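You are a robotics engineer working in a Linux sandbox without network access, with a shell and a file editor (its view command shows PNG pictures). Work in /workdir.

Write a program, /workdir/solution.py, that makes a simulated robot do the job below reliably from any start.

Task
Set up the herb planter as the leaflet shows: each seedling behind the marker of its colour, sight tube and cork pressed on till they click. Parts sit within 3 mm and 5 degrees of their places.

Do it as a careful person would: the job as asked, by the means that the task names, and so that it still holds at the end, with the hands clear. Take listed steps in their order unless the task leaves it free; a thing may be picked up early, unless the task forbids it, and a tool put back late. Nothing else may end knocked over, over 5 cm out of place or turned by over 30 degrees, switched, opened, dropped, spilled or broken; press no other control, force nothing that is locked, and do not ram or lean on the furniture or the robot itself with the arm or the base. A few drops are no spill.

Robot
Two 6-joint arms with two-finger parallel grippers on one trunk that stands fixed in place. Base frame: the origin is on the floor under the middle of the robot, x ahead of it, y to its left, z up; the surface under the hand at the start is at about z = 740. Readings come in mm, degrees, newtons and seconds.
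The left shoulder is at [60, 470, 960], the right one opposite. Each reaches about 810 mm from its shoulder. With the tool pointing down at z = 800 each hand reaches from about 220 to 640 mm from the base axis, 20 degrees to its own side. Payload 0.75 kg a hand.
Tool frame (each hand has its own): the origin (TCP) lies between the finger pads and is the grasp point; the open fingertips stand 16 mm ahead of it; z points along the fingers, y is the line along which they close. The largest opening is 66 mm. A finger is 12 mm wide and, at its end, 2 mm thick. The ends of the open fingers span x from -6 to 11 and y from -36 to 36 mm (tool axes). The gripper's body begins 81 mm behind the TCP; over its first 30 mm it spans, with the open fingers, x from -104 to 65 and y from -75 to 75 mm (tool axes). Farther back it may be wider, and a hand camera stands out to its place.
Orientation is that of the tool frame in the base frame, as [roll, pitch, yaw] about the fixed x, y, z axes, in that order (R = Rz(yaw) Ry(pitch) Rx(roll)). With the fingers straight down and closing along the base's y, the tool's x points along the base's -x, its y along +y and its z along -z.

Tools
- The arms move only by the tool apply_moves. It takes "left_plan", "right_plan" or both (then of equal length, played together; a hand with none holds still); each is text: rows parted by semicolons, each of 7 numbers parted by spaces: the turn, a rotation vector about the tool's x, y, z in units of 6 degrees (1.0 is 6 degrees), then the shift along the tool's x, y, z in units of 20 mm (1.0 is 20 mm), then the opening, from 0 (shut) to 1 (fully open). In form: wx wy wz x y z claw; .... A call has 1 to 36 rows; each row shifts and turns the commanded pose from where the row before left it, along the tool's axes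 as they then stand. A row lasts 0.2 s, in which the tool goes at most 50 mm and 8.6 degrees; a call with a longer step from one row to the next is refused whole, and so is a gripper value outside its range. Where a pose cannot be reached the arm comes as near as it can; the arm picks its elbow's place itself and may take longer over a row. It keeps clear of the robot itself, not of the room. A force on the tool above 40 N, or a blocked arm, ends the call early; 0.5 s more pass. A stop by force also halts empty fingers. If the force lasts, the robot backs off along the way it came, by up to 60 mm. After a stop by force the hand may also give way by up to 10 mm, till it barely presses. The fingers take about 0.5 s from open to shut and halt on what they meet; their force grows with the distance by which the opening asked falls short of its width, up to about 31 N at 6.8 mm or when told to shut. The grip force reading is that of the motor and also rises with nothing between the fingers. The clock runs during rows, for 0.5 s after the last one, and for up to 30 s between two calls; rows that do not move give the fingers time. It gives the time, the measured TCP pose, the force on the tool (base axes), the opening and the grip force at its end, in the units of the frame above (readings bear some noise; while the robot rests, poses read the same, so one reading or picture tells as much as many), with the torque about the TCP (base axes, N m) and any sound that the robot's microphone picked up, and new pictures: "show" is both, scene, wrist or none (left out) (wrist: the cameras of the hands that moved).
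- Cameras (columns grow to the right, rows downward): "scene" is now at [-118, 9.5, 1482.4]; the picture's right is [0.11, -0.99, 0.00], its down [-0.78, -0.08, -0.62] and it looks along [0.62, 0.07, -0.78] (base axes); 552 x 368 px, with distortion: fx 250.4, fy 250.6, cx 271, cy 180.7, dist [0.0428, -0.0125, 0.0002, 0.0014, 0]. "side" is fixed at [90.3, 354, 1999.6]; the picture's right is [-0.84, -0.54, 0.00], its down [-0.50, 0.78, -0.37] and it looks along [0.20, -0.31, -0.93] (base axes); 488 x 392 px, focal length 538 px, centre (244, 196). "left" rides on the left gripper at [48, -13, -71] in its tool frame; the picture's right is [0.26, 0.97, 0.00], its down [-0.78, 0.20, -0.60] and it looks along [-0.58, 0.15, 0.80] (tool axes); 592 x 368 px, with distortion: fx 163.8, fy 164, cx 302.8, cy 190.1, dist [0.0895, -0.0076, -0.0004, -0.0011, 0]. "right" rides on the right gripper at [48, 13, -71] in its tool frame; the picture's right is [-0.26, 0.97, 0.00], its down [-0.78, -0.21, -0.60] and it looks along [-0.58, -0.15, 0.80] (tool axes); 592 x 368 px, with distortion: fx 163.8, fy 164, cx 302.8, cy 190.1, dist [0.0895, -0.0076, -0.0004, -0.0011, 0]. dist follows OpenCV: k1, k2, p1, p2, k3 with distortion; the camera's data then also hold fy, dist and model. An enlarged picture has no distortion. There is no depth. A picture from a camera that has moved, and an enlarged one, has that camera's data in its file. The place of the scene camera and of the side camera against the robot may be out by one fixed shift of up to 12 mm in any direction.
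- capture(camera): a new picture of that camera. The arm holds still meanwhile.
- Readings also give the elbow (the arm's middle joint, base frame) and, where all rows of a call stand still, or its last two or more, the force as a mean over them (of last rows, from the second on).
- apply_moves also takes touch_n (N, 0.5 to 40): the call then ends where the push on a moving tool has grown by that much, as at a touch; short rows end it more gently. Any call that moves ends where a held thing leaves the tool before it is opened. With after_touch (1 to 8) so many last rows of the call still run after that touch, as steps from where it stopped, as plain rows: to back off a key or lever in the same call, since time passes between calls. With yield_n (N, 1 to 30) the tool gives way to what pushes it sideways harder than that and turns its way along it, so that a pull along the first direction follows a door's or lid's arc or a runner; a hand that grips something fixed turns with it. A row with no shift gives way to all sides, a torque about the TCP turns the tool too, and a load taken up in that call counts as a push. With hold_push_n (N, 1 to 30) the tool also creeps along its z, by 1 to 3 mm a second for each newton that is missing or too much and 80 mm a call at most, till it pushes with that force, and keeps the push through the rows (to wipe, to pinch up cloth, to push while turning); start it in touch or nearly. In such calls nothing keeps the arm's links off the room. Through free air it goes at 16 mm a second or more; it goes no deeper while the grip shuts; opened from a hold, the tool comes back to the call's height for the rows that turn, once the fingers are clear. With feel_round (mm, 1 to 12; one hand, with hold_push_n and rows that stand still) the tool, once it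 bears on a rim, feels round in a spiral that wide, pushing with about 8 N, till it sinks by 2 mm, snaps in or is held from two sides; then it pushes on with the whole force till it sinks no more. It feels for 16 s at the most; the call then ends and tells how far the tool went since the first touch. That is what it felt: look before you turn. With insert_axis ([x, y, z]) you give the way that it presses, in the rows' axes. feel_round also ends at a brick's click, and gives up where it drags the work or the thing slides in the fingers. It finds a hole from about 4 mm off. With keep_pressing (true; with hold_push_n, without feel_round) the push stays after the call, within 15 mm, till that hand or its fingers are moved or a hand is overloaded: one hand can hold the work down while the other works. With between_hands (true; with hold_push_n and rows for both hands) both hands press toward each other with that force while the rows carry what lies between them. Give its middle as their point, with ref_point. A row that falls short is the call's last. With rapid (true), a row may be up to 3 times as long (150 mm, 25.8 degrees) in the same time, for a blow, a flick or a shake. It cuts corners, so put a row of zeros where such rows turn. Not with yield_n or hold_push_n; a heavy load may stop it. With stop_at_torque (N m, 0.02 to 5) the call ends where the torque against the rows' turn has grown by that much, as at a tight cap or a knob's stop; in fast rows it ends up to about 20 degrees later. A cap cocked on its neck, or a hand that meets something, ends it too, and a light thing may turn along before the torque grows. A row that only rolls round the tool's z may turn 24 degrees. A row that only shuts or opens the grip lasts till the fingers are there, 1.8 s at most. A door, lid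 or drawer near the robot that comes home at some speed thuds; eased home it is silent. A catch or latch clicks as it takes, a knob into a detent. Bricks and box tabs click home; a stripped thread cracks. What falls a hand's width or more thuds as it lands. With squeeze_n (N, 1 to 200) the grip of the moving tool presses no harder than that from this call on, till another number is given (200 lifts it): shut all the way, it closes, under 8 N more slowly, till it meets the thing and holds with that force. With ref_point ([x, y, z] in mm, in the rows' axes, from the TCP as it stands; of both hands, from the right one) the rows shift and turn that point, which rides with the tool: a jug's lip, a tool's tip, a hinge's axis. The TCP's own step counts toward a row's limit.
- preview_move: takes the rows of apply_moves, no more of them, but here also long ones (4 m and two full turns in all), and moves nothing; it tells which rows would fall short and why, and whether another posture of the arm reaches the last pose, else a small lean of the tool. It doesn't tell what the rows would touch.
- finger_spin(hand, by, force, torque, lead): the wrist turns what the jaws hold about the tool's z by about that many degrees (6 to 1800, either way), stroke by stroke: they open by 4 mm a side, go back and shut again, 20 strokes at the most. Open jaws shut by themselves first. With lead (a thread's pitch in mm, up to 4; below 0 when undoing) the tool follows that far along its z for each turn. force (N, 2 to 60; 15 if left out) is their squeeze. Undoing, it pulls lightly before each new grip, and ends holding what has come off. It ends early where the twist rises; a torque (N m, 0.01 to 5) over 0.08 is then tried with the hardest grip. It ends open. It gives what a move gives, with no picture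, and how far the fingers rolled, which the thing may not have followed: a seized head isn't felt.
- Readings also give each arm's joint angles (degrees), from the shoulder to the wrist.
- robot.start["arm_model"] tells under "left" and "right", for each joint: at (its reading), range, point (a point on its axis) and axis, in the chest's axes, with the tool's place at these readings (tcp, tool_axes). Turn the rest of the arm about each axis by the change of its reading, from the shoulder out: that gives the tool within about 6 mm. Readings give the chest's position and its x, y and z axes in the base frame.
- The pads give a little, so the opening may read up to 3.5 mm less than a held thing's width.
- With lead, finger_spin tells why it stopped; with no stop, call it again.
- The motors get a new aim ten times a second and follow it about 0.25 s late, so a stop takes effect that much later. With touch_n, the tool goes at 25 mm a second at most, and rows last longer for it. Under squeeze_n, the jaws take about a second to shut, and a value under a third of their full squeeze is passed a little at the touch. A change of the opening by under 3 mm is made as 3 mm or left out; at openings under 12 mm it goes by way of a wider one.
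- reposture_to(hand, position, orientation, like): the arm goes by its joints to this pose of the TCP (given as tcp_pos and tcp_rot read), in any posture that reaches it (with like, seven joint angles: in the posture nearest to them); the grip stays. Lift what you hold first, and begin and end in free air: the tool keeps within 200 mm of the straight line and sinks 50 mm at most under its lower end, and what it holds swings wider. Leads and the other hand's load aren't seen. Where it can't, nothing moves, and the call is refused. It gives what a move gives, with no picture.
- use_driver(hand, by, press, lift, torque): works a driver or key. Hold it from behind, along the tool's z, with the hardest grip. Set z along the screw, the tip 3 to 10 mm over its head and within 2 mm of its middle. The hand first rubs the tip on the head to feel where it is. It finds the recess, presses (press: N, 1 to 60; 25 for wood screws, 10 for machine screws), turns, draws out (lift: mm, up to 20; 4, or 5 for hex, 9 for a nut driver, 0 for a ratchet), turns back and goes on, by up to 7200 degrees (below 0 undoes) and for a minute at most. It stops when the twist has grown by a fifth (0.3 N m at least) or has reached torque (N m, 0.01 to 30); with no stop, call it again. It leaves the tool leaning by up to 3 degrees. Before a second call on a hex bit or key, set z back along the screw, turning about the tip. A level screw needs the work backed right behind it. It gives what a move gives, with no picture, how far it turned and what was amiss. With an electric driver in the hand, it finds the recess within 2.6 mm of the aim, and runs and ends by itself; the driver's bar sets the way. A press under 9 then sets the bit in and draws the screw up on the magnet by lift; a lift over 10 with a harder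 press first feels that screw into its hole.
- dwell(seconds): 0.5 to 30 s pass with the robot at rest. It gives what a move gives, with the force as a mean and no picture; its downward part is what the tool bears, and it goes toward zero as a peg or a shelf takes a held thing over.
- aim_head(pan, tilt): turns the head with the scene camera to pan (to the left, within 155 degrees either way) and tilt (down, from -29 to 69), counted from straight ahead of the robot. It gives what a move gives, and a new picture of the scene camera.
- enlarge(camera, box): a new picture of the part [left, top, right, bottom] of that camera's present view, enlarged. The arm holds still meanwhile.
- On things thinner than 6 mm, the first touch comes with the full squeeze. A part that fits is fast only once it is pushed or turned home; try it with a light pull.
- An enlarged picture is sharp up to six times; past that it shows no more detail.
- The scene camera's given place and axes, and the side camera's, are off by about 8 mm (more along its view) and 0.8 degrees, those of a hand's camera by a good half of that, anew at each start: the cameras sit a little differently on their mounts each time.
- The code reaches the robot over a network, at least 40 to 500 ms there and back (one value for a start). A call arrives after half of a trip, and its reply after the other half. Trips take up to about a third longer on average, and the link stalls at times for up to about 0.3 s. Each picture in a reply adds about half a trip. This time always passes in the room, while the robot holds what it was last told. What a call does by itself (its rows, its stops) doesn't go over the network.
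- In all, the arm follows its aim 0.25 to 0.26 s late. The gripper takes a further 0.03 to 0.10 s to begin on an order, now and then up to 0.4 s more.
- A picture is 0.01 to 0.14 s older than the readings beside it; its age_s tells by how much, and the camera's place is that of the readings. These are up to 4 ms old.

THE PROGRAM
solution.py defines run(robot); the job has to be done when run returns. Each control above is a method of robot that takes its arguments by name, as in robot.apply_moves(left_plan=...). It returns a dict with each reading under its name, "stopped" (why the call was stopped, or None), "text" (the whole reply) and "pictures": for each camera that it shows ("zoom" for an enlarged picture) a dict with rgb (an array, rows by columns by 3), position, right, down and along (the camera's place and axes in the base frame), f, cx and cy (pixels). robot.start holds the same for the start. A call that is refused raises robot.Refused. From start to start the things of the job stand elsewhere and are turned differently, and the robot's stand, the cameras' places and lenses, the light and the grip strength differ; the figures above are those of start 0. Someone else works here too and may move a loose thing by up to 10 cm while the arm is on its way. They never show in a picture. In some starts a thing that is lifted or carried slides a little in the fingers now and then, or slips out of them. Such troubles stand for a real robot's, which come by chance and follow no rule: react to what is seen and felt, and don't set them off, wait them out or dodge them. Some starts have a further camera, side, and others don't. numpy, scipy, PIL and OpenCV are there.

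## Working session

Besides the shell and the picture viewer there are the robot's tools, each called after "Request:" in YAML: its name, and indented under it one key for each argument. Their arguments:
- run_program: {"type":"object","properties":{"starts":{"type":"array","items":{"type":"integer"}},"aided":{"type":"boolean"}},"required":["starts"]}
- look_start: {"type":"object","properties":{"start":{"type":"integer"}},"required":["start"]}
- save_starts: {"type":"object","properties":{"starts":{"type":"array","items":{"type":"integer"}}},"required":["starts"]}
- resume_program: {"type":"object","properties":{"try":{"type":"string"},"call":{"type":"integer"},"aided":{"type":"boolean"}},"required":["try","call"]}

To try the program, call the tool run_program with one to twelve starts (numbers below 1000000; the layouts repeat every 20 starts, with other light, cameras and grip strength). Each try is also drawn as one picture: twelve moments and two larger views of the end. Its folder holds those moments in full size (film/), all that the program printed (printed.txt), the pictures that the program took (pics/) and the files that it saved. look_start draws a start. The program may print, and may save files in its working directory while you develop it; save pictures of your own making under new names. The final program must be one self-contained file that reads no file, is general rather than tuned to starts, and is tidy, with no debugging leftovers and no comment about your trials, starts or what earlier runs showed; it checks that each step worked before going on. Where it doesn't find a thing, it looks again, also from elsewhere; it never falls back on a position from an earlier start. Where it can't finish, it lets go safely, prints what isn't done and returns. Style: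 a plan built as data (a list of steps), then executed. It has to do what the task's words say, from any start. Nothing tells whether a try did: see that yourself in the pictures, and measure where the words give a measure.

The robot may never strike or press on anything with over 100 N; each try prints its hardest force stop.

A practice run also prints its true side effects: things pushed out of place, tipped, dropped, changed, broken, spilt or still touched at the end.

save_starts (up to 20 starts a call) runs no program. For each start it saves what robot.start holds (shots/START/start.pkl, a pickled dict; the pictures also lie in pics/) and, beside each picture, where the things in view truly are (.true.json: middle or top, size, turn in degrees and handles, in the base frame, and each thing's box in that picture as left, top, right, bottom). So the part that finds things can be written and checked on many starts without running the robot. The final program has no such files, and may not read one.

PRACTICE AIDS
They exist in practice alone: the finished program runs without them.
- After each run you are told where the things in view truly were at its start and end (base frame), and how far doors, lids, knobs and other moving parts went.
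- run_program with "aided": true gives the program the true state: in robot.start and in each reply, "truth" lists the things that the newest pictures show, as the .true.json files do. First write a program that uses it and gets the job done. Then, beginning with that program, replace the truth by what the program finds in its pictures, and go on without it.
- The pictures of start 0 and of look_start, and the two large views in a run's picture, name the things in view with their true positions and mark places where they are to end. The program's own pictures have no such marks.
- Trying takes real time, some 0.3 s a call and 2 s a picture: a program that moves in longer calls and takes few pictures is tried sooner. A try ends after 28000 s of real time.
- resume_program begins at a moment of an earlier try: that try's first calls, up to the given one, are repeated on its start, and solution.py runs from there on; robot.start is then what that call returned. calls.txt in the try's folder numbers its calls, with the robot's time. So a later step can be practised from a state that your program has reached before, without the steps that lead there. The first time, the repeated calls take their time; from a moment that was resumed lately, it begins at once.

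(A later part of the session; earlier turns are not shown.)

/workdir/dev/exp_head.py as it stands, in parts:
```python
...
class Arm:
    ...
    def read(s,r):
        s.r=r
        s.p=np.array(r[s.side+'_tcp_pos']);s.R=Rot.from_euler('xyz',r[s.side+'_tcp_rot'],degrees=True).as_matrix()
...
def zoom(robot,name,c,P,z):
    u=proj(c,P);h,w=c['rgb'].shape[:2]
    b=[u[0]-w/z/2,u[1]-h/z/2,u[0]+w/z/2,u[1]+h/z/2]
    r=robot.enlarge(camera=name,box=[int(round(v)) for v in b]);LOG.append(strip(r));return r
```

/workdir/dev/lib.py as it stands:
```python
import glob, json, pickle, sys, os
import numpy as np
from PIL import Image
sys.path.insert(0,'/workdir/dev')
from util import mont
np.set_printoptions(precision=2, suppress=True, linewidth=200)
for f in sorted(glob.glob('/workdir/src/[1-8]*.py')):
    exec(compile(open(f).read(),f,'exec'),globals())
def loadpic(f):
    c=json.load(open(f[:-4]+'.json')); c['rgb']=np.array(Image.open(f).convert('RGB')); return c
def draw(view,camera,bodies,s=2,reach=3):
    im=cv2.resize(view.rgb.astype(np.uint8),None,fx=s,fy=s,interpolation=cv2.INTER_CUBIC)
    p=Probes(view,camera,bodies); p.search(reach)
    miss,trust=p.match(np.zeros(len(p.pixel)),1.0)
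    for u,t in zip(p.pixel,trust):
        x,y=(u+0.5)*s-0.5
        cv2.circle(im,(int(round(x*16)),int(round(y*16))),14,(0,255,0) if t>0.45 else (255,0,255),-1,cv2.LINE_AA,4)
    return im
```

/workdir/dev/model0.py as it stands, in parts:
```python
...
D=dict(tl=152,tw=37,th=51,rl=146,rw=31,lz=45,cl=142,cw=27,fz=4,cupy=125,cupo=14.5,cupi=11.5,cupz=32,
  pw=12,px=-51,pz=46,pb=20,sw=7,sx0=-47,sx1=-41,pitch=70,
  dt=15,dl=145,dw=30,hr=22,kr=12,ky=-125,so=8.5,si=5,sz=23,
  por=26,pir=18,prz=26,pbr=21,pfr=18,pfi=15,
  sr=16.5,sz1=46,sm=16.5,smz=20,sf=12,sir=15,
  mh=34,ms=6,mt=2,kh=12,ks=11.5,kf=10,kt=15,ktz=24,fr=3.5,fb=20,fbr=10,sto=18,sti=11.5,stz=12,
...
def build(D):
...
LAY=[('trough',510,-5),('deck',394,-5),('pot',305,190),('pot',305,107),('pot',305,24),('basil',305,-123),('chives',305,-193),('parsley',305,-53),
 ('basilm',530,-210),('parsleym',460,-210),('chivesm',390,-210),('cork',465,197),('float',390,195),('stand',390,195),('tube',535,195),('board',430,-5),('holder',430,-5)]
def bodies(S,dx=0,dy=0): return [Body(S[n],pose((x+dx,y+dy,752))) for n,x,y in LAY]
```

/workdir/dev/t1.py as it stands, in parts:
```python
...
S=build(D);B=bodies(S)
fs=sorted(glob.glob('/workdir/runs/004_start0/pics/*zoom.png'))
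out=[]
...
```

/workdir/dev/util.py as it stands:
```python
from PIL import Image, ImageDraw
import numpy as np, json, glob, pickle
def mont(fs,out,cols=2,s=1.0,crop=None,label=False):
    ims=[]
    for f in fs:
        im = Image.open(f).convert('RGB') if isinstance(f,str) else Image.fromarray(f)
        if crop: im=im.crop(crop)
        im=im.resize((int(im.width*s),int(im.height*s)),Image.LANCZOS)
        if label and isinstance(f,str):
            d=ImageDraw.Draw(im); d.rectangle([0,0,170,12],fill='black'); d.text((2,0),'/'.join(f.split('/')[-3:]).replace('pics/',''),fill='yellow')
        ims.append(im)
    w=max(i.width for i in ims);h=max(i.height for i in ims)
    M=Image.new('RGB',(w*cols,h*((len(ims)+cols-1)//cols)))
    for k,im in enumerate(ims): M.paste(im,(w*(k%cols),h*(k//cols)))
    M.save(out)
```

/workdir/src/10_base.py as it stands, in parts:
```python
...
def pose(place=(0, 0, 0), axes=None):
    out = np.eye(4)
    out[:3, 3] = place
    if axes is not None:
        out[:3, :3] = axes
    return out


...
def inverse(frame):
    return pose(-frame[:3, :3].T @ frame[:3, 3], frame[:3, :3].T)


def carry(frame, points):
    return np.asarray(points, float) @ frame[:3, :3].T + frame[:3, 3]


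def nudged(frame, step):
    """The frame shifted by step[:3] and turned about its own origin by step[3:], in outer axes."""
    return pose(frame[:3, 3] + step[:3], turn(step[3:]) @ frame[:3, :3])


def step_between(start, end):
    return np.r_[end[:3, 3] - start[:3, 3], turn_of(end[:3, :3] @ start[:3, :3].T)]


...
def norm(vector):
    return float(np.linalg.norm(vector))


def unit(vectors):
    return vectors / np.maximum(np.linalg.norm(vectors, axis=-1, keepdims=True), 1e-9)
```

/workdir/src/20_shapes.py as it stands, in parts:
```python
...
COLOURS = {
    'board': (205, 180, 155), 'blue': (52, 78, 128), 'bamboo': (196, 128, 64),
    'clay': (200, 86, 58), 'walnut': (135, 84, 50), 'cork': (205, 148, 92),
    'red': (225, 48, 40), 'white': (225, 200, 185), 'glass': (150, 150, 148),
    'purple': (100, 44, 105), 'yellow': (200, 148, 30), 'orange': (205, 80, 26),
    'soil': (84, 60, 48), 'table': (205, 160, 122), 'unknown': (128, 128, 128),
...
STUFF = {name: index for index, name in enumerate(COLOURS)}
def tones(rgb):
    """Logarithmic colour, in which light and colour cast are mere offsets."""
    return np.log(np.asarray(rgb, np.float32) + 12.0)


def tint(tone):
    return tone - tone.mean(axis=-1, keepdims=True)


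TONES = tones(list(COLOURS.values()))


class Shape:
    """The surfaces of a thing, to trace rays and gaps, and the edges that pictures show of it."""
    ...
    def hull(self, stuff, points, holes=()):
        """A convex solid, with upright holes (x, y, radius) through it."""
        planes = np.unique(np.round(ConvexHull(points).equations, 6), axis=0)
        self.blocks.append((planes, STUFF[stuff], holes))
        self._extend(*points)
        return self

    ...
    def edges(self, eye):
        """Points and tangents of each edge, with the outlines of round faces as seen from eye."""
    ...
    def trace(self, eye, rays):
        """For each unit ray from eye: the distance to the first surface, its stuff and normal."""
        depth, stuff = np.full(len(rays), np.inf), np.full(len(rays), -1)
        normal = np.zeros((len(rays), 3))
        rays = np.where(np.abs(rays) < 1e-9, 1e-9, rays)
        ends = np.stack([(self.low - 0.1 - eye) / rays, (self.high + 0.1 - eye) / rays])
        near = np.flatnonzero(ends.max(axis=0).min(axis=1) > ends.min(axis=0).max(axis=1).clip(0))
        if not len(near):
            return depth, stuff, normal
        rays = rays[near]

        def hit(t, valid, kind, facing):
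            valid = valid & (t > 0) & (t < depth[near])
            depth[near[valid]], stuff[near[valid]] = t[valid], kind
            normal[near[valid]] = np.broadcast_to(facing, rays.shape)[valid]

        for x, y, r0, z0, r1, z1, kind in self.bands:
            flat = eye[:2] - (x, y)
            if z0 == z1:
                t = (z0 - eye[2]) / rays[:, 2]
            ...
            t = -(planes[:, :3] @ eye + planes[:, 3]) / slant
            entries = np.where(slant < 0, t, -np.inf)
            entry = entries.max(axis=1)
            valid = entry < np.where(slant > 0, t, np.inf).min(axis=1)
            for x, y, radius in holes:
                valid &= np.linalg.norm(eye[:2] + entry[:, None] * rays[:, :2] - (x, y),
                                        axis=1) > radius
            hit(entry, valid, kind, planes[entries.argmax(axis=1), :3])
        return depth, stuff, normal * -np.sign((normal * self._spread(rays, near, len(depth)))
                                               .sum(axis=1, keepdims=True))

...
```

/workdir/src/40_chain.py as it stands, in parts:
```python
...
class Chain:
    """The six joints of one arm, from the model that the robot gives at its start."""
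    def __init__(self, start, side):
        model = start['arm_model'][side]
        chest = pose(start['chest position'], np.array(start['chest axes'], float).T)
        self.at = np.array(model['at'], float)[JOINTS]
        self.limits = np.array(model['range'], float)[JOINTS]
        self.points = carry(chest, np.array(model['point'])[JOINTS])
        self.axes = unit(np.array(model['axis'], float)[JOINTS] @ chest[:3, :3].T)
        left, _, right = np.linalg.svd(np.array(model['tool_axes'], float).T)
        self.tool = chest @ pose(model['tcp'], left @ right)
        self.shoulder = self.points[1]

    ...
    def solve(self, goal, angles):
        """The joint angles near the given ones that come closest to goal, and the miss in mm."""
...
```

View /tmp/a.png

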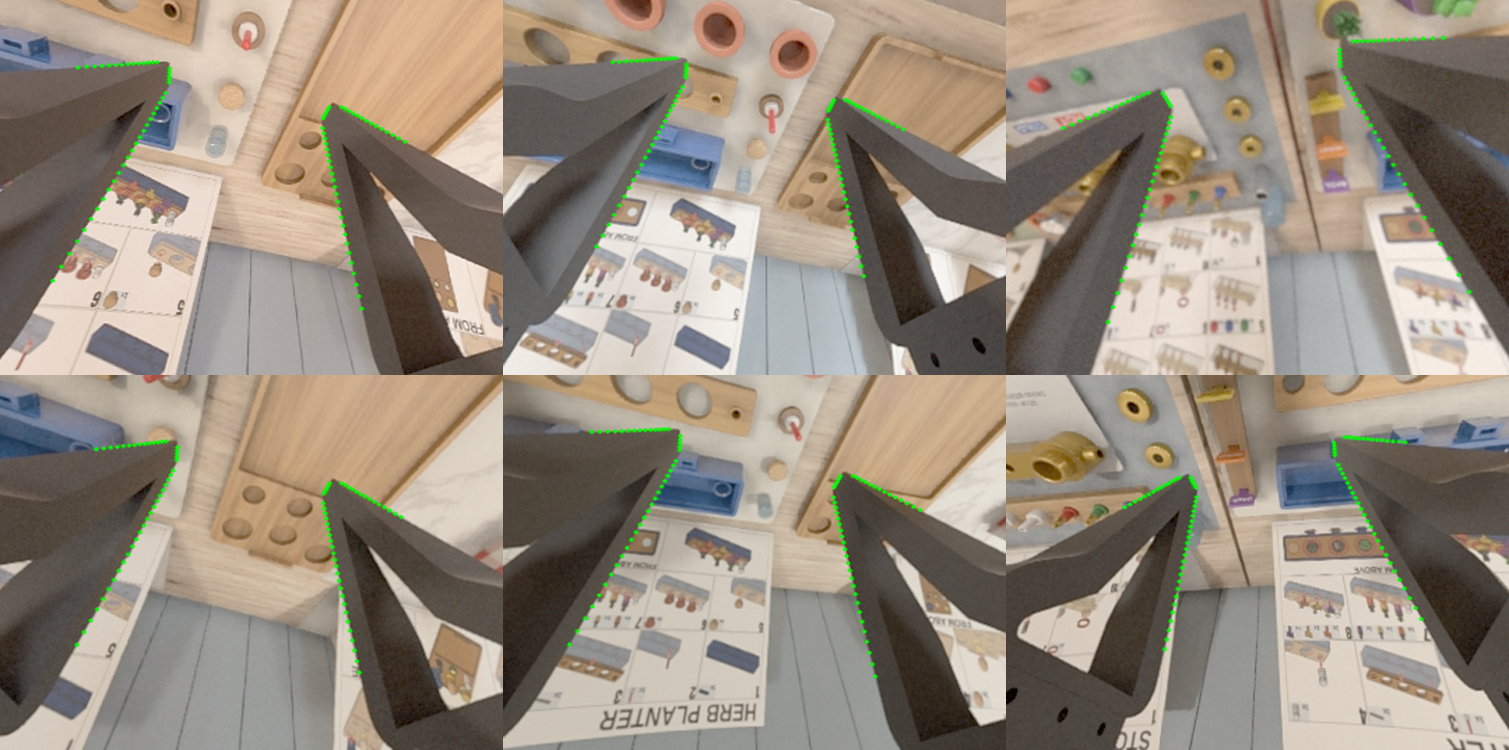

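```bash
cd /workdir; cat > src/30_vision.py <<'EOF'
# ---------------------------------------------------------------------------------- vision

class View:
    """One picture with its lens. mount is the camera's pose in the frame that bears it."""

    def __init__(self, picture, mount=None):
        self.rgb = np.asarray(picture['rgb'])[:, :, :3].astype(np.float32)
        self.size = np.array(self.rgb.shape[1::-1])
        self.focal = np.array([picture['f'], picture.get('fy') or picture['f']], float)
        self.centre = np.array([picture['cx'], picture['cy']], float) - 0.5
        self.dist = np.zeros(5) if picture.get('dist') is None else np.array(picture['dist'], float)
        left, _, right = np.linalg.svd(np.c_[picture['right'], picture['down'], picture['along']])
        self.given = pose(picture['position'], left @ right)
        self.mount = np.eye(4) if mount is None else mount

    def project(self, points):
        points = carry(inverse(self.mount), points)
        depth = np.maximum(points[..., 2], 1e-3)
        x, y = points[..., 0] / depth, points[..., 1] / depth
        k1, k2, p1, p2, k3 = self.dist
        rr = np.minimum(x * x + y * y, 5.0)
        gain = 1 + rr * (k1 + rr * (k2 + rr * k3))
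        bent = np.stack([x * gain + 2 * p1 * x * y + p2 * (rr + 2 * x * x),
                         y * gain + p1 * (rr + 2 * y * y) + 2 * p2 * x * y], axis=-1)
        return bent * self.focal + self.centre

    def slopes(self, points):
        """How the pixels of points move with the points: an array of 2 x 3 matrices."""
        pixels = self.project(points)
        return np.stack([(self.project(points + 0.01 * way) - pixels) / 0.01
                         for way in np.eye(3)], axis=-1)

    def shows(self, points, margin=4.0):
        pixels = self.project(points)
        return ((pixels > margin) & (pixels < self.size - 1 - margin)).all(axis=-1) \
            & (unit(points - self.mount[:3, 3]) @ self.mount[:3, 2] > 0.4)

    def sample(self, pixels, image=None):
        pixels = pixels.astype(np.float32)
        return cv2.remap(self.rgb if image is None else image, pixels[..., 0], pixels[..., 1],
                         cv2.INTER_LINEAR, borderMode=cv2.BORDER_REPLICATE)


class Body:
    """A shape in a fit. Its pose is in the world, or in the bearer's frame if it rides along.

    slack holds how far the pose may be off (3 shifts, 3 turns); a body without it is fixed.
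    A body that is not used only hides others.
    """

    def __init__(self, shape, frame, slack=None, rides=False, used=True):
        self.shape, self.pose, self.start = shape, frame, frame
        self.slack = None if slack is None else np.array(slack, float)
        self.rides, self.used = rides, used
        self.seen, self.support, self.spread = 0, 0.0, np.full(6, np.inf)

    def before(self, bearer):
        return self.pose if self.rides else inverse(bearer) @ self.pose


def trace(bodies, bearer, eye, rays):
    """The distance, stuff and normal of what each ray meets first, in the bearer's frame."""
    depth, stuff = np.full(len(rays), np.inf), np.full(len(rays), STUFF['table'])
    normal = np.zeros((len(rays), 3))
    for body in bodies:
        frame = body.before(bearer)
        t, kind, facing = body.shape.trace(carry(inverse(frame), eye), rays @ frame[:3, :3])
        first = t < depth
        depth[first], stuff[first] = t[first], kind[first]
        normal[first] = facing[first] @ frame[:3, :3].T
    return depth, stuff, normal * -np.sign((normal * rays).sum(axis=1, keepdims=True))


class Probes:
    """The visible edge points of the bodies in one view, and the colour steps found across them."""

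    SPACING = 3.0
    CHOICES = 4

    def __init__(self, view, bearer, bodies):
        self.view, eye = view, view.mount[:3, 3]
        rows = [np.zeros((0, 11))]
        for index, body in enumerate(bodies):
            frame = body.before(bearer)
            curves = body.shape.edges(carry(inverse(frame), eye)) if body.used else []
            if not curves:
                continue
            local, tangent = (np.vstack(part) for part in zip(*curves))
            number = np.repeat(np.arange(len(curves)), [len(curve[0]) for curve in curves])
            points = carry(frame, local)
            steps = np.linalg.norm(np.diff(view.project(points), axis=0, prepend=0), axis=1)
            run = np.cumsum(steps.clip(0, self.SPACING)) // self.SPACING
            keep = view.shows(points) & (np.diff(run, prepend=-1) > 0)
            rows.append(np.c_[local, points, tangent @ frame[:3, :3].T,
                              0 * number + index, number][keep])
        rows = np.vstack(rows)
        points, tangent = rows[:, 3:6], rows[:, 6:9]
        length = np.linalg.norm(points - eye, axis=1)
        across = unit(np.cross(points - eye, tangent))
        slopes = view.slopes(points)
        normal = unit(np.einsum('nij,nj->ni', slopes, tangent))[:, ::-1] * (1, -1)
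        gain = np.einsum('ni,nij,nj->n', normal, slopes, across)
        normal *= np.sign(gain)[:, None]
        pixel_wide = across / np.maximum(np.abs(gain), 1e-3)[:, None]
        offsets = (0, -1.3, 1.3, -4, 4)
        rays = unit(np.vstack([points - eye + k * pixel_wide for k in offsets]))
        depth, stuff, facing = (part.reshape(len(offsets), len(rows), *part.shape[1:])
                                for part in trace(bodies, bearer, eye, rays))
        front = depth < length - 1.5
        keep = ~front[0] | (~(front[1] & front[2]) & (np.abs(depth[0] - length) < 6))
        keep &= (stuff != STUFF['unknown']).all(axis=0)
        keep &= (stuff[1] != stuff[2]) | ((facing[1] * facing[2]).sum(axis=1) < 0.8) \
            | (np.abs(np.minimum(depth[1], 1e4) - np.minimum(depth[2], 1e4)) > 12)
        self.local, self.curve = rows[keep, :3], rows[keep, 10].astype(int)
        self.body, self.sides = rows[keep, 9].astype(int), stuff[1:3, keep]
        self.normal, self.pixel = normal[keep], view.project(points[keep])
        self.found, self.merit = np.zeros((2, len(self.pixel), self.CHOICES))

    def search(self, reach):
        """Finds the colour steps within reach pixels, and rates them by the colours expected."""
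        if not len(self.pixel):
            return
        run = np.arange(-reach - 3.5, reach + 3.6, 0.5)
        line = self.pixel[:, None] + run[:, None] * self.normal[:, None]
        along = self.normal[:, None, ::-1] * (1, -1)
        rgb = sum(self.view.sample(line + k * along) for k in (-1.2, 0, 1.2)) / 3
        rgb = cv2.GaussianBlur(rgb, (7, 1), 1.0)
        tone = tones(rgb)
        before, after = tint(tone[:, 1:-9]), tint(tone[:, 9:-1])
        wanted = tint(TONES[self.sides])[:, :, None]
        got = np.stack([before, after])
        glossy = GLOSS[self.sides][:, :, None, None]
        sheen = tint(TONES[STUFF['board']]) - wanted
        share = (((got - wanted) * sheen).sum(axis=-1, keepdims=True)
                 / ((sheen ** 2).sum(axis=-1, keepdims=True) + 1e-3)).clip(-0.5, 0.75)
        wanted = wanted + glossy * share * sheen
        change = wanted[1] - wanted[0]
        error = np.linalg.norm(after - before - change, axis=-1)
        merit = np.exp(-0.5 * (error / (0.13 + 0.4 * np.linalg.norm(change, axis=-1))) ** 2
                       - 0.5 * ((got - wanted) ** 2).sum(axis=(0, 3)) / 0.4 ** 2)
        strength = np.linalg.norm(tone[:, 6:-4] - tone[:, 4:-6], axis=-1)
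        merit *= strength ** 2 / (strength ** 2 + 0.09 ** 2)
        rise = np.linalg.norm(rgb[:, 6:-4] - rgb[:, 4:-6], axis=-1)
        low, peak, high = rise[:, :-2], rise[:, 1:-1], rise[:, 2:]
        merit = merit[:, 1:-1] * ((peak >= low) & (peak > high))
        place = run[6:-6] + 0.25 * (high - low) / np.maximum(2 * peak - low - high, 1e-6)
        best = np.argsort(-merit, axis=1)[:, :self.CHOICES]
        self.merit = np.take_along_axis(merit, best, axis=1)
        self.found = np.where(self.merit > 0, np.take_along_axis(place, best, axis=1), 0.0)

    def match(self, moved, blur, some=slice(None)):
        """Each probe's way to its likeliest step and its trust, were the model moved so far."""
        miss = self.found[some] - moved[..., None]
        weight = self.merit[some] * np.exp(-0.5 * (miss / blur) ** 2)
        total = weight.sum(axis=-1)
        return (weight * miss).sum(axis=-1) / (total + 1e-9), total / (total + 0.15)

    def slopes(self, bearer, bodies, loose):
        """How the probes move across their edges with each unknown, and how far they have moved."""
        rows = np.zeros((len(self.pixel), 6 + 6 * len(loose)))
        outer, points = np.zeros((2, len(self.pixel), 3))
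        for index in np.unique(self.body):
            mine = self.body == index
            outer[mine] = carry(bodies[index].pose, self.local[mine])
            points[mine] = carry(bodies[index].before(bearer), self.local[mine])
        moved = ((self.view.project(points) - self.pixel) * self.normal).sum(axis=1)
        pulls = np.einsum('ni,nij->nj', self.normal, self.view.slopes(points))
        for index in np.unique(self.body):
            body, mine = bodies[index], self.body == index
            pull = pulls[mine] if body.rides else pulls[mine] @ bearer[:3, :3].T

            def about(frame):
                return np.c_[pull, np.radians(np.cross(outer[mine] - frame[:3, 3], pull))]

            if not body.rides:
                rows[mine, :6] = -about(bearer)
            if body.slack is not None:
                column = 6 + 6 * loose.index(body)
                rows[mine, column:column + 6] = about(body.pose)
        return rows, moved

    def best_guess(self, rows, moved, slack, reach):
        """The step of six unknowns, among random ones within their slack, that most edges favour."""
        some = np.flatnonzero(rows.any(axis=1))
        some = some[::len(some) // 300 + 1]
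        random, best = np.random.default_rng(0), np.zeros(6)
        for width in (1.2, 0.5, 0.25) if len(some) else ():
            steps = best + np.vstack([np.zeros(6), random.normal(size=(700, 6))]) * slack * width
            blur = max(1.2, reach * width / 7)
            trust = self.match(moved[some] + steps @ rows[some].T, blur, some)[1]
            cost = ((steps / np.maximum(slack, 1e-3)) ** 2).sum(axis=1)
            best = steps[np.argmax(trust.mean(axis=1) - 0.002 * cost)]
        return best


def fit(views, bearer, slack, bodies, reaches):
    """Fits the pose of the cameras' bearer, and of the loose bodies, to the views.

    reaches are the search ranges of the rounds, in pixels of the first view. Returns the pose
    and its standard deviations; each body gets its pose, spread and share of edges found.
    """
    start = bearer
    loose = [body for body in bodies if body.slack is not None]
    slacks = np.array([slack] + [body.slack for body in loose], float)
    prior = 1 / np.maximum(slacks.ravel(), 1e-3) ** 2
    scales = [min(view.focal[0] / views[0].focal[0], 3.0) for view in views]
    for reach in reaches:
        probes = [Probes(view, bearer, bodies) for view in (views if reach < 7 else views[:1])]
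        for probe, scale in zip(probes, scales):
            probe.search(np.ceil(reach * scale))
        for index in range(len(slacks)) if reach == reaches[0] and reach >= 7 else ():
            if slacks[index].max() > 1:
                rows, moved = probes[0].slopes(bearer, bodies, loose)
                step = probes[0].best_guess(rows[:, 6 * index:6 * index + 6], moved,
                                            slacks[index], reach)
                if index:
                    loose[index - 1].pose = nudged(loose[index - 1].pose, step)
                else:
                    bearer = nudged(bearer, step)
        for blur in np.geomspace(min(reach / 2.5, 3.0), max(reach / 12, 0.7), 4):
            matrix = np.diag(prior)
            vector = prior * np.concatenate([step_between(bearer, start)] + [
                step_between(body.pose, body.start) for body in loose])
            tally = np.zeros((len(bodies), 2))
            for probe, scale in zip(probes, scales):
                rows, moved = probe.slopes(bearer, bodies, loose)
                miss, trust = probe.match(moved, blur * np.sqrt(scale))
                weight = trust / (3 * blur * scale)
                matrix += rows.T @ (rows * weight[:, None])
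                vector += rows.T @ (miss * weight)
                np.add.at(tally, probe.body, np.c_[np.ones(len(trust)), trust > 0.45])
            step = np.linalg.solve(matrix, vector).reshape(-1, 6)
            bearer = nudged(bearer, step[0])
            for body, change in zip(loose, step[1:]):
                body.pose = nudged(body.pose, change)
    spread = np.sqrt(np.diag(np.linalg.inv(matrix))).reshape(-1, 6)
    for body, (seen, found) in zip(bodies, tally):
        body.seen, body.support = int(seen), found / max(seen, 1)
    for body, row in zip(loose, spread[1:]):
        body.spread = row
    return bearer, spread[0]


# The straight edges of a finger's outline, with y counted from its tip's inner face.
FINGER_EDGES = [((-4.0, 0.4, 12.7), (-23.9, 5.9, -43.4), 24),
                ((7.3, 3.8, 13.8), (12.6, 14.2, -11.0), 14),
                ((-0.9, 0.1, 16.0), (5.0, 0.1, 16.0), 5)]


def finger_points(points, gap):
    """Points of one finger, as they lie on each of the two at this opening."""
    return [(np.asarray(points, float) + (0, gap / 2, 0)) * (1, sign, 1) for sign in (1, -1)]


def find_mount(view, gap):
    """The hand camera's pose in the tool frame, from the dark outline of the open fingers."""
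    line = np.vstack([np.linspace(a, b, count) for a, b, count in FINGER_EDGES])
    ahead = np.vstack([np.tile(np.subtract(b, a), (count, 1)) for a, b, count in FINGER_EDGES])
    points, further, inner = (np.vstack(finger_points(part, gap)) for part in
                              (line, line + 0.01 * ahead, 0 * line + (6, 3, -5)))

    def outline(step):
        view.mount = nudged(given, step)
        pixels = view.project(points)
        normal = unit(view.project(further) - pixels)[:, ::-1] * (1, -1)
        return pixels, normal * np.sign(((pixels - view.project(inner)) * normal).sum(1))[:, None]

    given, bright = view.mount, cv2.GaussianBlur(view.rgb.max(axis=2), (0, 0), 0.8)
    normal = outline(np.zeros(6))[1]
    shifts = np.mgrid[-16:16.1:1.0, -12:12.1:1.0, -18:18.1:1.5].reshape(3, -1).T
    pixels = view.project(points - shifts[:, None])
    outside, inside = (tones(view.sample(pixels + k * normal, bright)) for k in (3, -3))
    step = np.r_[shifts[(outside - inside).clip(-0.3, 0.7).mean(axis=1).argmax()], 0, 0, 0]
    prior = 1 / np.array([7, 7, 7, 0.35, 0.35, 0.35]) ** 2
    for reach in (8, 5, 3, 3, 3):
        pixels, normal = outline(step)
        run = np.arange(-reach, reach + 0.01, 0.25)
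        level = view.sample(pixels[:, None] + run[:, None] * normal[:, None], bright)
        rise = (level[:, 4:] - level[:, :-4]) * np.exp(-0.5 * (run[2:-2] / reach) ** 2)
        miss = run[2:-2][rise.argmax(axis=1)]
        weight = (rise.max(axis=1) / 15).clip(0, 1) / (1 + (miss * 5 / reach) ** 2)
        rows = np.array([((outline(step + 0.01 * way)[0] - pixels) * normal).sum(axis=1) / 0.01
                         for way in np.eye(6)]).T
        step = step + np.linalg.solve(rows.T @ (rows * weight[:, None]) + np.diag(prior),
                                      rows.T @ (miss * weight) - prior * step)
    return nudged(given, step), weight.mean()


def finger_masks(gap):
    """Rough solids round the fingers, which hide what lies behind them."""
    blade = [(x, y, 16.5) for x in (-3.3, 7.4) for y in (-0.2, 3.2)] \
        + [(x, y, -50) for x in (-27, 22) for y in (6.0, 31)]
    bulge = [(x, y, z) for x, z in ((8, -34), (33, -48), (33, -60), (-28, -80), (15, -80))
             for y in (5.5, 31)]
    shape = Shape()
    for points in finger_points(blade, gap) + finger_points(bulge, gap):
        shape.hull('unknown', points)
    return Body(shape, np.eye(4), rides=True, used=False)


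EOF
python3 - <<'EOF'
s=open('/workdir/src/20_shapes.py').read()
a=s.index("        return depth, stuff, normal * -np.sign")
s=s[:a]+"        return depth, stuff, normal\n\n\n"
s=s.replace("TONES = tones(list(COLOURS.values()))\n","TONES = tones(list(COLOURS.values()))\nGLOSS = np.array([name in ('blue', 'purple', 'yellow', 'orange', 'red') for name in COLOURS])\n")
open('/workdir/src/20_shapes.py','w').write(s)
EOF
cat >> dev/lib.py <<'EOF'
def tcp(o,side): return pose(o[side+'_tcp_pos'],Rotation.from_euler('xyz',o[side+'_tcp_rot'],degrees=True).as_matrix())
EOF
cd dev; cat > t6.py <<'EOF'
from model0 import *
import time
S=build(D)
data=[]
for st,dx,dy in ((0,0,0),(6,100,50),(14,0,-100)):
    d=f'../runs/005_start{st}'
    L=pickle.load(open(d+'/log.pkl','rb'));B=bodies(S,dx,dy)
    for side in ('left','right'):
        fs=sorted(glob.glob(d+f'/pics/*{side}.png'));os_=[o for o in L if side in o['pictures']]
        assert len(fs)==len(os_)
        v=View(loadpic(fs[0]));g=inverse(tcp(os_[0],side))@v.given;v.mount=g
        m,q=find_mount(v,66);print(st,side,'mount',step_between(g,m),q)
        for f,o in list(zip(fs,os_))[1:]:
            v=View(loadpic(f),m);T=tcp(o,side);t=time.time()
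            T2,sp=fit([v],T,[6,6,6,3,3,3],B+[finger_masks(66)],(30,10,5,3))
            sup=sum(b.support*b.seen for b in B)/sum(b.seen for b in B)
            qq=np.array(o[side+'_joint angles'])[JOINTS]
            if st==0 or sup<0.6: print(qq,step_between(T,T2),'%.2f %d %.2f %.1fs'%(sup,sum(b.seen for b in B),sp[:3].max(),time.time()-t))
            data.append(dict(st=st,side=side,f=f,o=o,T=T,T2=T2,m=m,sup=sup,sp=sp,q=qq,dx=dx,dy=dy))
pickle.dump(data,open('poses.pkl','wb'))
EOF
time python3 t6.py
```

```text
0 left mount [-0.42  1.95  3.22 -0.03  0.25  0.02] 0.8103285950560063
[42.2 21.8 94.8 -9.7 54.6 47.3] [-1.72  2.53 -0.48 -2.29  1.48  3.51] 0.92 978 0.31 0.7s
[ 36.9  15.8 107.7  26.9  33.2 -49. ] [ 2.97  5.01  1.57 -1.91  1.86  3.86] 0.85 1256 0.22 0.9s
[50.2 47.7 42.5  0.4 84.3 -2.6] [-1.94  1.92 -0.75 -1.75  1.22  2.59] 0.87 1672 0.22 1.0s
[57.3 50.5 42.7 -9.5 80.9 58. ] [-1.12  1.34 -1.74 -1.9   2.    2.55] 0.86 1618 0.18 0.7s
[ 44.5  15.3  99.3 -18.7  52.   54.7] [-2.26  3.33 -2.13 -2.66  1.55  3.18] 0.94 989 0.40 0.4s
[ 53.5  33.2  69.8  11.3  54.3 -27.1] [ 1.19  3.42  0.07 -1.74  2.07  2.72] 0.90 1268 0.29 0.6s
[42.1 32.5 71.9 -0.2 58.5  1.6] [-0.16  3.39  0.35 -2.37  1.64  3.06] 0.90 1246 0.29 0.5s
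[ 49.    9.4 112.9  18.8  27.2 -29.8] [ 2.62  4.84  1.17 -1.65  2.24  3.78] 0.89 1436 0.23 0.6s
[ 50.6  24.3  87.8 -12.8  42.7  26.5] [-0.32  4.2  -1.22 -2.2   2.08  3.18] 0.92 1425 0.30 0.6s
[ 44.7  41.   60.8  18.6  48.4 -34.1] [ 2.28  3.24  1.58 -2.16  1.74  2.8 ] 0.82 1036 0.30 0.4s
[ 30.9  26.9  88.3  18.5  44.5 -40.2] [ 2.09  4.46  1.6  -2.37  1.4   3.58] 0.85 1082 0.28 0.5s
[ 39.9  21.1 102.1  -9.5  26.3  15.7] [-0.1   5.47  0.47 -2.48  1.6   3.75] 0.86 960 0.28 0.5s
[ 62.5  63.2  19.  -29.2  82.4  62.4] [ 0.55  2.4  -3.9  -2.29  2.11  1.62] 0.93 1231 0.26 0.5s
[41.7 46.1 54.  -5.8 74.6 43.1] [-1.57  1.73  0.6  -2.43  1.26  2.89] 0.89 1032 0.20 0.5s
[ 49.1  52.5  38.6   4.1  72.7 -13.7] [ 0.01  2.27  0.15 -1.96  1.52  2.42] 0.81 1376 0.19 0.6s
[ 61.4  21.6  97.7 -29.1  52.1  77.3] [-2.34  4.82 -3.76 -2.07  2.02  3.34] 0.91 1587 0.15 0.7s
[ 45.6  20.6  92.7 -11.3  58.   50.9] [-2.3   2.53 -1.1  -2.35  1.6   3.31] 0.93 1133 0.35 0.5s
[45.9 16.4 99.4  2.7 48.4 -8.7] [ 0.04  2.92  0.48 -1.82  1.98  3.57] 0.88 1371 0.22 0.6s
[ 54.1  35.9  70.3 -26.8  58.7  65.1] [-1.72  3.76 -3.03 -2.45  1.77  2.79] 0.92 1165 0.23 0.5s
[ 49.9  33.1  73.8   3.4  62.5 -17.4] [ 0.22  2.65  0.64 -1.75  1.97  3.25] 0.87 1530 0.20 0.7s
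[ 63.3  34.5  73.6 -31.4  60.7  76.4] [-1.09  4.27 -4.22 -2.17  2.28  2.75] 0.92 1525 0.24 0.6s
[ 46.   29.3  83.4 -25.   51.2  59. ] [-1.29  3.95 -2.02 -2.48  1.82  3.43] 0.95 932 0.33 0.4s
0 right mount [ 3.63  0.98 -4.39 -0.33 -0.03  0.09] 0.7649638323205994
[56.8 49.  45.  -7.4 67.6 22.4] [ 0.12 -4.8  -0.66  1.17  1.82 -2.55] 0.88 1459 0.23 0.6s
[ 51.7  36.3  73.9 -22.5  37.   35.7] [ 0.73 -6.2  -1.81  1.7   1.73 -2.57] 0.87 1214 0.21 0.6s
[ 52.   42.6  51.2   1.6  78.9 -12.5] [-0.33 -4.24  0.82  0.81  1.84 -2.52] 0.87 1747 0.23 0.7s
[ 50.2  35.4  69.5  13.4  54.9 -32.9] [ 1.5  -4.54  0.72  0.81  2.49 -2.52] 0.87 1444 0.22 0.8s
[ 43.6  41.9  58.3   3.6  72.5 -24. ] [ 0.45 -4.74  1.11  1.17  1.76 -2.68] 0.80 1542 0.18 0.9s
[40.1 40.3 63.2 -9.9 66.3 43.2] [-1.47 -3.84  0.27  1.89  1.01 -2.57] 0.81 1031 0.25 0.6s
[ 47.8  34.3  77.5   6.   58.8 -27.9] [ 0.19 -5.1   0.18  1.05  1.81 -2.84] 0.79 1404 0.16 0.9s
[45.8 59.8 24.6 -0.1 95.1 45.3] [-0.4  -2.5   1.33  0.85  1.08 -2.37] 0.82 1559 0.18 0.9s
[ 48.6  13.8 110.8 -26.7  42.6  66.4] [-0.66 -6.6  -1.42  1.66  1.39 -3.06] 0.86 1072 0.28 0.5s
[41.5 47.9 46.1 -0.4 85.2 41.7] [-1.32 -2.26  1.74  0.93  0.74 -2.66] 0.78 1559 0.21 0.7s
[53.1 32.6 77.7 -7.8 49.4 20.4] [ 0.18 -4.89 -0.89  1.17  1.93 -2.83] 0.84 1645 0.18 0.7s
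[ 53.6  19.2 100.1 -31.9  47.4  72.9] [-0.28 -7.07 -2.03  1.89  1.31 -2.73] 0.81 1395 0.25 0.6s
[ 55.3  30.7  81.3 -28.   36.4  45.1] [ 0.99 -6.62 -2.11  1.71  1.89 -2.55] 0.86 1133 0.27 0.6s
[42.5 31.6 73.7 -0.8 73.5 42.7] [-1.24 -2.88  1.26  1.03  1.2  -2.89] 0.86 1374 0.29 0.6s
[ 48.7  24.6  87.1   2.8  63.5 -24.7] [-1.   -4.6   0.86  0.7   1.69 -2.96] 0.82 1443 0.20 0.7s
[ 51.6  27.2  89.2  33.4  32.9 -52.5] [ 2.56 -4.84  0.88  0.61  2.84 -2.53] 0.88 1365 0.25 0.6s
[40.9 44.  48.5 -0.4 86.6 41.1] [-1.93 -2.34  1.73  0.99  0.7  -2.63] 0.79 1510 0.28 0.6s
[57.5 34.1 77.  -2.7 59.7 14.3] [-0.63 -4.68 -0.27  0.71  1.62 -2.98] 0.86 1663 0.16 0.8s
[ 64.4  47.6  46.2 -22.5  76.4  68. ] [ 0.63 -4.52 -1.6   1.22  1.54 -2.45] 0.87 1499 0.27 0.6s
[57.  33.3 70.9  0.  75.6  5.9] [-0.99 -3.88  0.86  0.41  1.51 -2.91] 0.88 1442 0.28 0.7s
[ 57.4  35.3  69.5   4.8  63.7 -22.3] [ 0.53 -4.62  0.43  0.36  2.16 -2.94] 0.91 1485 0.24 0.6s
[ 43.1   9.9 121.   34.   26.8 -57.3] [ 1.23 -4.96  0.22  0.92  2.33 -3.02] 0.83 1388 0.15 0.7s
6 left mount [-0.76 -2.15 -4.76 -0.15  0.11  0.02] 0.8232811496239115
6 right mount [-11.36   2.55   7.59   0.29   0.02  -0.05] 0.8132357221386962
14 left mount [ 1.52 -0.78 -0.19 -0.08 -0.21  0.09] 0.8321202630239732
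[47.4 32.8 82.7 -7.6 33.8 13.5] [-10.12  -6.8   -3.35  -3.32  -5.41   4.26] 0.42 1108 0.34 0.5s
[ 49.5  54.4  37.7  16.8  52.3 -27. ] [-0.21  5.6  -1.83 -1.94  0.17  5.07] 0.39 1067 0.40 0.5s
14 right mount [ 0.12  0.74  0.57 -0.21 -0.06  0.33] 0.7221150752489162
real	1m28.815s
user	1m42.256s
sys	0m5.142s
```

```bash
cd /workdir/dev; cat > t7.py <<'EOF'
from model0 import *
data=pickle.load(open('poses.pkl','rb'))
for st in (0,6,14):
    s=pickle.load(open(f'../shots/{st}/start.pkl','rb'))
    for side in('left','right'):
        C=Chain(s,side);d=[x for x in data if x['st']==st and x['side']==side and x['sup']>0.7]
        E=np.array([step_between(x['T'],x['T2']) for x in d]);print(st,side,'mean',E.mean(0),'sd',E.std(0))
        for mode in range(4):
            A=[];pr=[]
            for x in d:
                T,J=C.slopes(x['q']);R=T[:3,:3];cols=[J];pr=[3]*6
                if mode>=1: cols+=[np.block([[R,0*R],[0*R,R]])];pr+=[3,3,3,2,2,2]
                if mode>=2:
                    a=T[:3,3]-C.shoulder;K=np.array([np.radians(np.cross(e,a)) for e in np.eye(3)]).T
                    cols+=[np.block([[np.eye(3),K],[0*R,np.eye(3)]])];pr+=[4,4,4,1,1,1]
                if mode>=3:
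                    cols+=[J*(x['q']-np.array([50,35,70,0,60,0]))/50];pr+=[1]*6
                A.append(np.hstack(cols))
            w=np.tile([1/.4]*3+[1/.12]*3,len(d));A=np.vstack(A);b=E.ravel()
            p=np.linalg.solve(A.T@(A*w[:,None]**2)+np.diag(1/np.array(pr)**2.),A.T@(b*w**2))
            print('  ',mode,(b-A@p).reshape(-1,6).std(0),p if mode in(0,2) else '')
EOF
python3 t7.py
cat > t8.py <<'EOF'
from model0 import *
import model0
data=[x for x in pickle.load(open('poses.pkl','rb')) if x['sup']>0.75]
G=[]
for x in data[::2]: G.append([[View(loadpic(x['f']),x['m'])],x['T2'],x['dx'],x['dy'],True])
fs=sorted(glob.glob('/workdir/runs/004_start0/pics/*zoom.png'))
S=build(D)
for grp in (fs[0:5],fs[6:13]):
    V=[View(loadpic(f)) for f in grp]
    cam,sp=fit(V,V[0].given,np.array([8,8,8,1,1,1.]),bodies(S),(30,12,5));G.append([V,cam,0,0,False])
fixed={'tl','dl','por','bl','bw','dw'}
keys=[k for k in D if k not in fixed and k not in('fz','pfi','ktz','sm','smz')]
for it in range(4):
    S=build(D);Sk=[build({**D,k:D[k]+0.002}) for k in keys]
    H=np.eye(len(keys))*0.1;g=np.zeros(len(keys))
    for grp in G:
        V,cam,dx,dy,hand=grp
        B=bodies(S,dx,dy)+([finger_masks(66)] if hand else [])
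        cam,_=fit(V,cam,[6,6,6,3,3,3],B,(3,));grp[1]=cam
        JJ=[];rr=[];ww=[]
        for v in V:
            p=Probes(v,cam,B);p.search(4 if hand else 6);rows,moved=p.slopes(cam,B,[])
            miss,trust=p.match(moved,(1.5 if it<2 else 0.8)*(1 if hand else 1.6));Jd=np.zeros((len(miss),len(keys)))
            for bi in np.unique(p.body):
                n=LAY[bi][0];fr=B[bi].before(cam);eye=carry(inverse(fr),v.mount[:3,3]);c0=S[n].edges(eye);mine=np.flatnonzero(p.body==bi)
                pull=np.einsum('ni,nij->nj',p.normal[mine],v.slopes(carry(fr,p.local[mine])))@fr[:3,:3]
                fr_=np.array([np.linalg.norm(c0[c][0]-l,axis=1).argmin() for c,l in zip(p.curve[mine],p.local[mine])])
                off=np.cumsum([0]+[len(c[0]) for c in c0]);idx=off[p.curve[mine]]+fr_;a0=np.vstack([c[0] for c in c0])
                for ki,s2 in enumerate(Sk):
                    if (s2[n].corners==S[n].corners).all() and s2[n].bands==S[n].bands: continue
                    c1=s2[n].edges(eye)
                    if len(c1)!=len(c0): continue
                    a1=np.vstack([b[0] if len(b[0])==len(a[0]) else a[0] for a,b in zip(c0,c1)])
                    Jd[mine,ki]=((a1-a0)[idx]*pull).sum(1)/0.002
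            JJ.append(np.c_[rows,Jd]);rr.append(miss);ww.append(trust)
        J=np.vstack(JJ);r=np.concatenate(rr);w=np.concatenate(ww)
        A=J.T@(J*w[:,None]);b=J.T@(r*w);K=A[6:,:6]@np.linalg.inv(A[:6,:6])
        H+=A[6:,6:]-K@A[:6,6:];g+=b[6:]-K@b[:6]
    d=np.linalg.solve(H,g);sd=np.sqrt(np.diag(np.linalg.inv(H)))
    for k,x in zip(keys,d): D[k]=round(D[k]+float(np.clip(x*1.3,-1.5,1.5)),3)
print(' '.join('%s=%.2f(%.2f,%.2f)'%(k,D[k],s,x) for k,s,x in zip(keys,sd,d)))
pickle.dump(D,open('D.pkl','wb'))
EOF
time python3 t8.py
```

```text
0 left mean [-0.27  3.38 -0.71 -2.15  1.78  3.09] sd [1.62 1.12 1.79 0.29 0.3  0.52]
   0 [0.92 0.55 0.72 0.12 0.26 0.13] [-0.91 -0.55  0.98  2.45 -0.68  1.62]
   1 [0.75 0.33 0.69 0.1  0.24 0.12] 
   2 [0.39 0.35 0.55 0.08 0.23 0.12] [-0.64  0.31  0.3   2.56 -0.64  1.22  1.14 -0.19  0.47 -0.09  0.28 -0.54  0.11  3.39  0.27 -0.25 -0.46  0.07]
   3 [0.4  0.3  0.55 0.09 0.2  0.11] 
0 right mean [-0.05 -4.58  0.07  1.08  1.65 -2.72] sd [1.07 1.29 1.21 0.44 0.52 0.2 ]
   0 [0.71 0.61 0.53 0.2  0.28 0.13] [-0.76 -0.53  0.82  1.6   0.03  1.71]
   1 [0.54 0.54 0.39 0.17 0.19 0.09] 
   2 [0.4  0.39 0.27 0.16 0.18 0.09] [-0.35 -0.61  0.68  1.55  0.15  1.48  1.2  -0.09  0.72 -0.34 -0.07  0.66  2.97 -1.75  1.6  -0.33 -0.04 -0.04]
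   3 [0.39 0.39 0.27 0.17 0.15 0.09] 
6 left mean [-1.26 -0.34  1.69 -1.64  0.72  2.79] sd [0.86 0.73 0.71 0.37 0.36 0.12]
   0 [0.86 0.86 0.42 0.14 0.32 0.12] [-0.15 -0.38  0.37  0.9  -0.24  2.64]
   1 [0.68 0.58 0.5  0.11 0.24 0.12] 
   2 [0.5  0.37 0.38 0.11 0.22 0.1 ] [-0.27 -0.15 -0.51  0.75 -0.17  1.68  1.13 -0.4   0.12 -0.28  0.44 -0.75 -2.87  0.68 -1.46 -0.22  0.28  0.03]
   3 [0.49 0.37 0.37 0.12 0.2  0.1 ] 
6 right mean [-1.   -0.54 -1.53 -1.9  -0.52  0.28] sd [1.14 1.1  1.68 0.2  0.3  0.47]
   0 [0.54 0.7  0.51 0.16 0.3  0.14] [ 0.53  0.39 -0.52 -2.02  1.06  0.69]
   1 [0.47 0.48 0.52 0.13 0.23 0.11] 
   2 [0.5  0.39 0.43 0.13 0.23 0.11] [ 0.57  0.09 -0.25 -1.91  0.82  0.51  1.32  0.03  0.31  0.26  0.36  0.22  1.99 -0.19 -0.18 -0.06  0.02  0.06]
   3 [0.47 0.4  0.44 0.12 0.2  0.11] 
14 left mean [-5.99 -3.9   3.14 -4.93  1.04  4.34] sd [3.08 1.9  2.62 0.47 0.72 0.74]
   0 [1.57 2.61 1.11 0.33 0.28 0.34] [-0.05 -2.    3.25  2.49 -4.04  4.4 ]
   1 [1.09 1.74 1.36 0.13 0.32 0.12] 
   2 [0.39 0.39 0.74 0.14 0.18 0.12] [ -0.72  -0.18  -0.53   2.63  -2.73   2.36   1.15  -0.06  -0.36  -0.22  -0.23  -1.05 -11.24   4.09  -0.24   0.05   0.45   0.08]
   3 [0.41 0.37 0.74 0.14 0.18 0.12] 
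14 right mean [-0.53 -2.49  1.04  1.98  1.7  -1.7 ] sd [1.64 0.9  0.92 0.35 0.36 0.33]
   0 [0.64 0.59 0.42 0.16 0.19 0.15] [-1.19 -0.37  0.3   3.01  0.22 -0.71]
   1 [0.52 0.38 0.42 0.09 0.16 0.07] 
   2 [0.27 0.3  0.15 0.09 0.13 0.06] [-0.74 -0.41 -0.39  2.7   0.8  -0.17  0.9  -0.27  1.15  0.01 -0.17 -0.08  0.57 -2.65 -1.02  0.09  0.34 -0.08]
   3 [0.25 0.31 0.15 0.09 0.1  0.05] 
tw=36.80(0.01,0.00) th=50.88(0.02,-0.00) rl=145.91(0.03,-0.02) rw=30.64(0.01,-0.02) lz=43.69(0.03,0.01) cl=141.09(0.03,0.01) cw=26.52(0.02,-0.19) cupy=124.71(0.03,0.08) cupo=13.49(0.03,-0.10) cupi=12.25(0.03,0.08) cupz=30.73(0.05,0.03) pw=11.76(0.02,0.01) px=-50.73(0.03,-0.08) pz=45.77(0.04,-0.01) pb=22.60(0.07,0.08) sw=6.72(0.03,-0.01) sx0=-47.02(0.04,0.01) sx1=-42.02(0.04,-0.02) pitch=70.11(0.01,0.00) dt=15.23(0.02,-0.00) hr=21.59(0.01,-0.00) kr=11.75(0.02,-0.00) ky=-123.26(0.04,0.01) so=8.41(0.08,-0.02) si=6.12(0.07,0.08) sz=20.82(0.17,-0.18) pir=17.15(0.02,-0.02) prz=26.89(0.07,0.02) pbr=21.48(0.21,0.02) pfr=17.84(0.04,0.01) sr=16.60(0.02,0.02) sz1=50.31(0.05,0.25) sf=13.76(0.03,-0.01) sir=15.18(0.03,0.04) mh=31.68(0.07,0.01) ms=5.96(0.04,-0.02) mt=1.98(0.01,0.00) kh=13.16(0.11,-0.04) ks=15.81(0.18,0.56) kf=9.69(0.07,-0.02) kt=14.97(0.03,-0.01) fr=3.73(0.03,0.01) fb=16.93(0.09,-0.05) fbr=10.07(0.03,-0.00) sto=17.78(0.02,0.00) sti=11.30(0.03,0.05) stz=12.35(0.06,0.02) hx0=-59.77(0.05,0.01) hx1=120.04(0.09,-0.04) hy0=-223.11(0.03,0.01) hy1=-187.45(0.02,0.00) tr=12.58(0.02,0.03) tz=44.00(0.07,0.01)
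real	1m25.211s
user	1m51.185s
sys	0m1.586s
```

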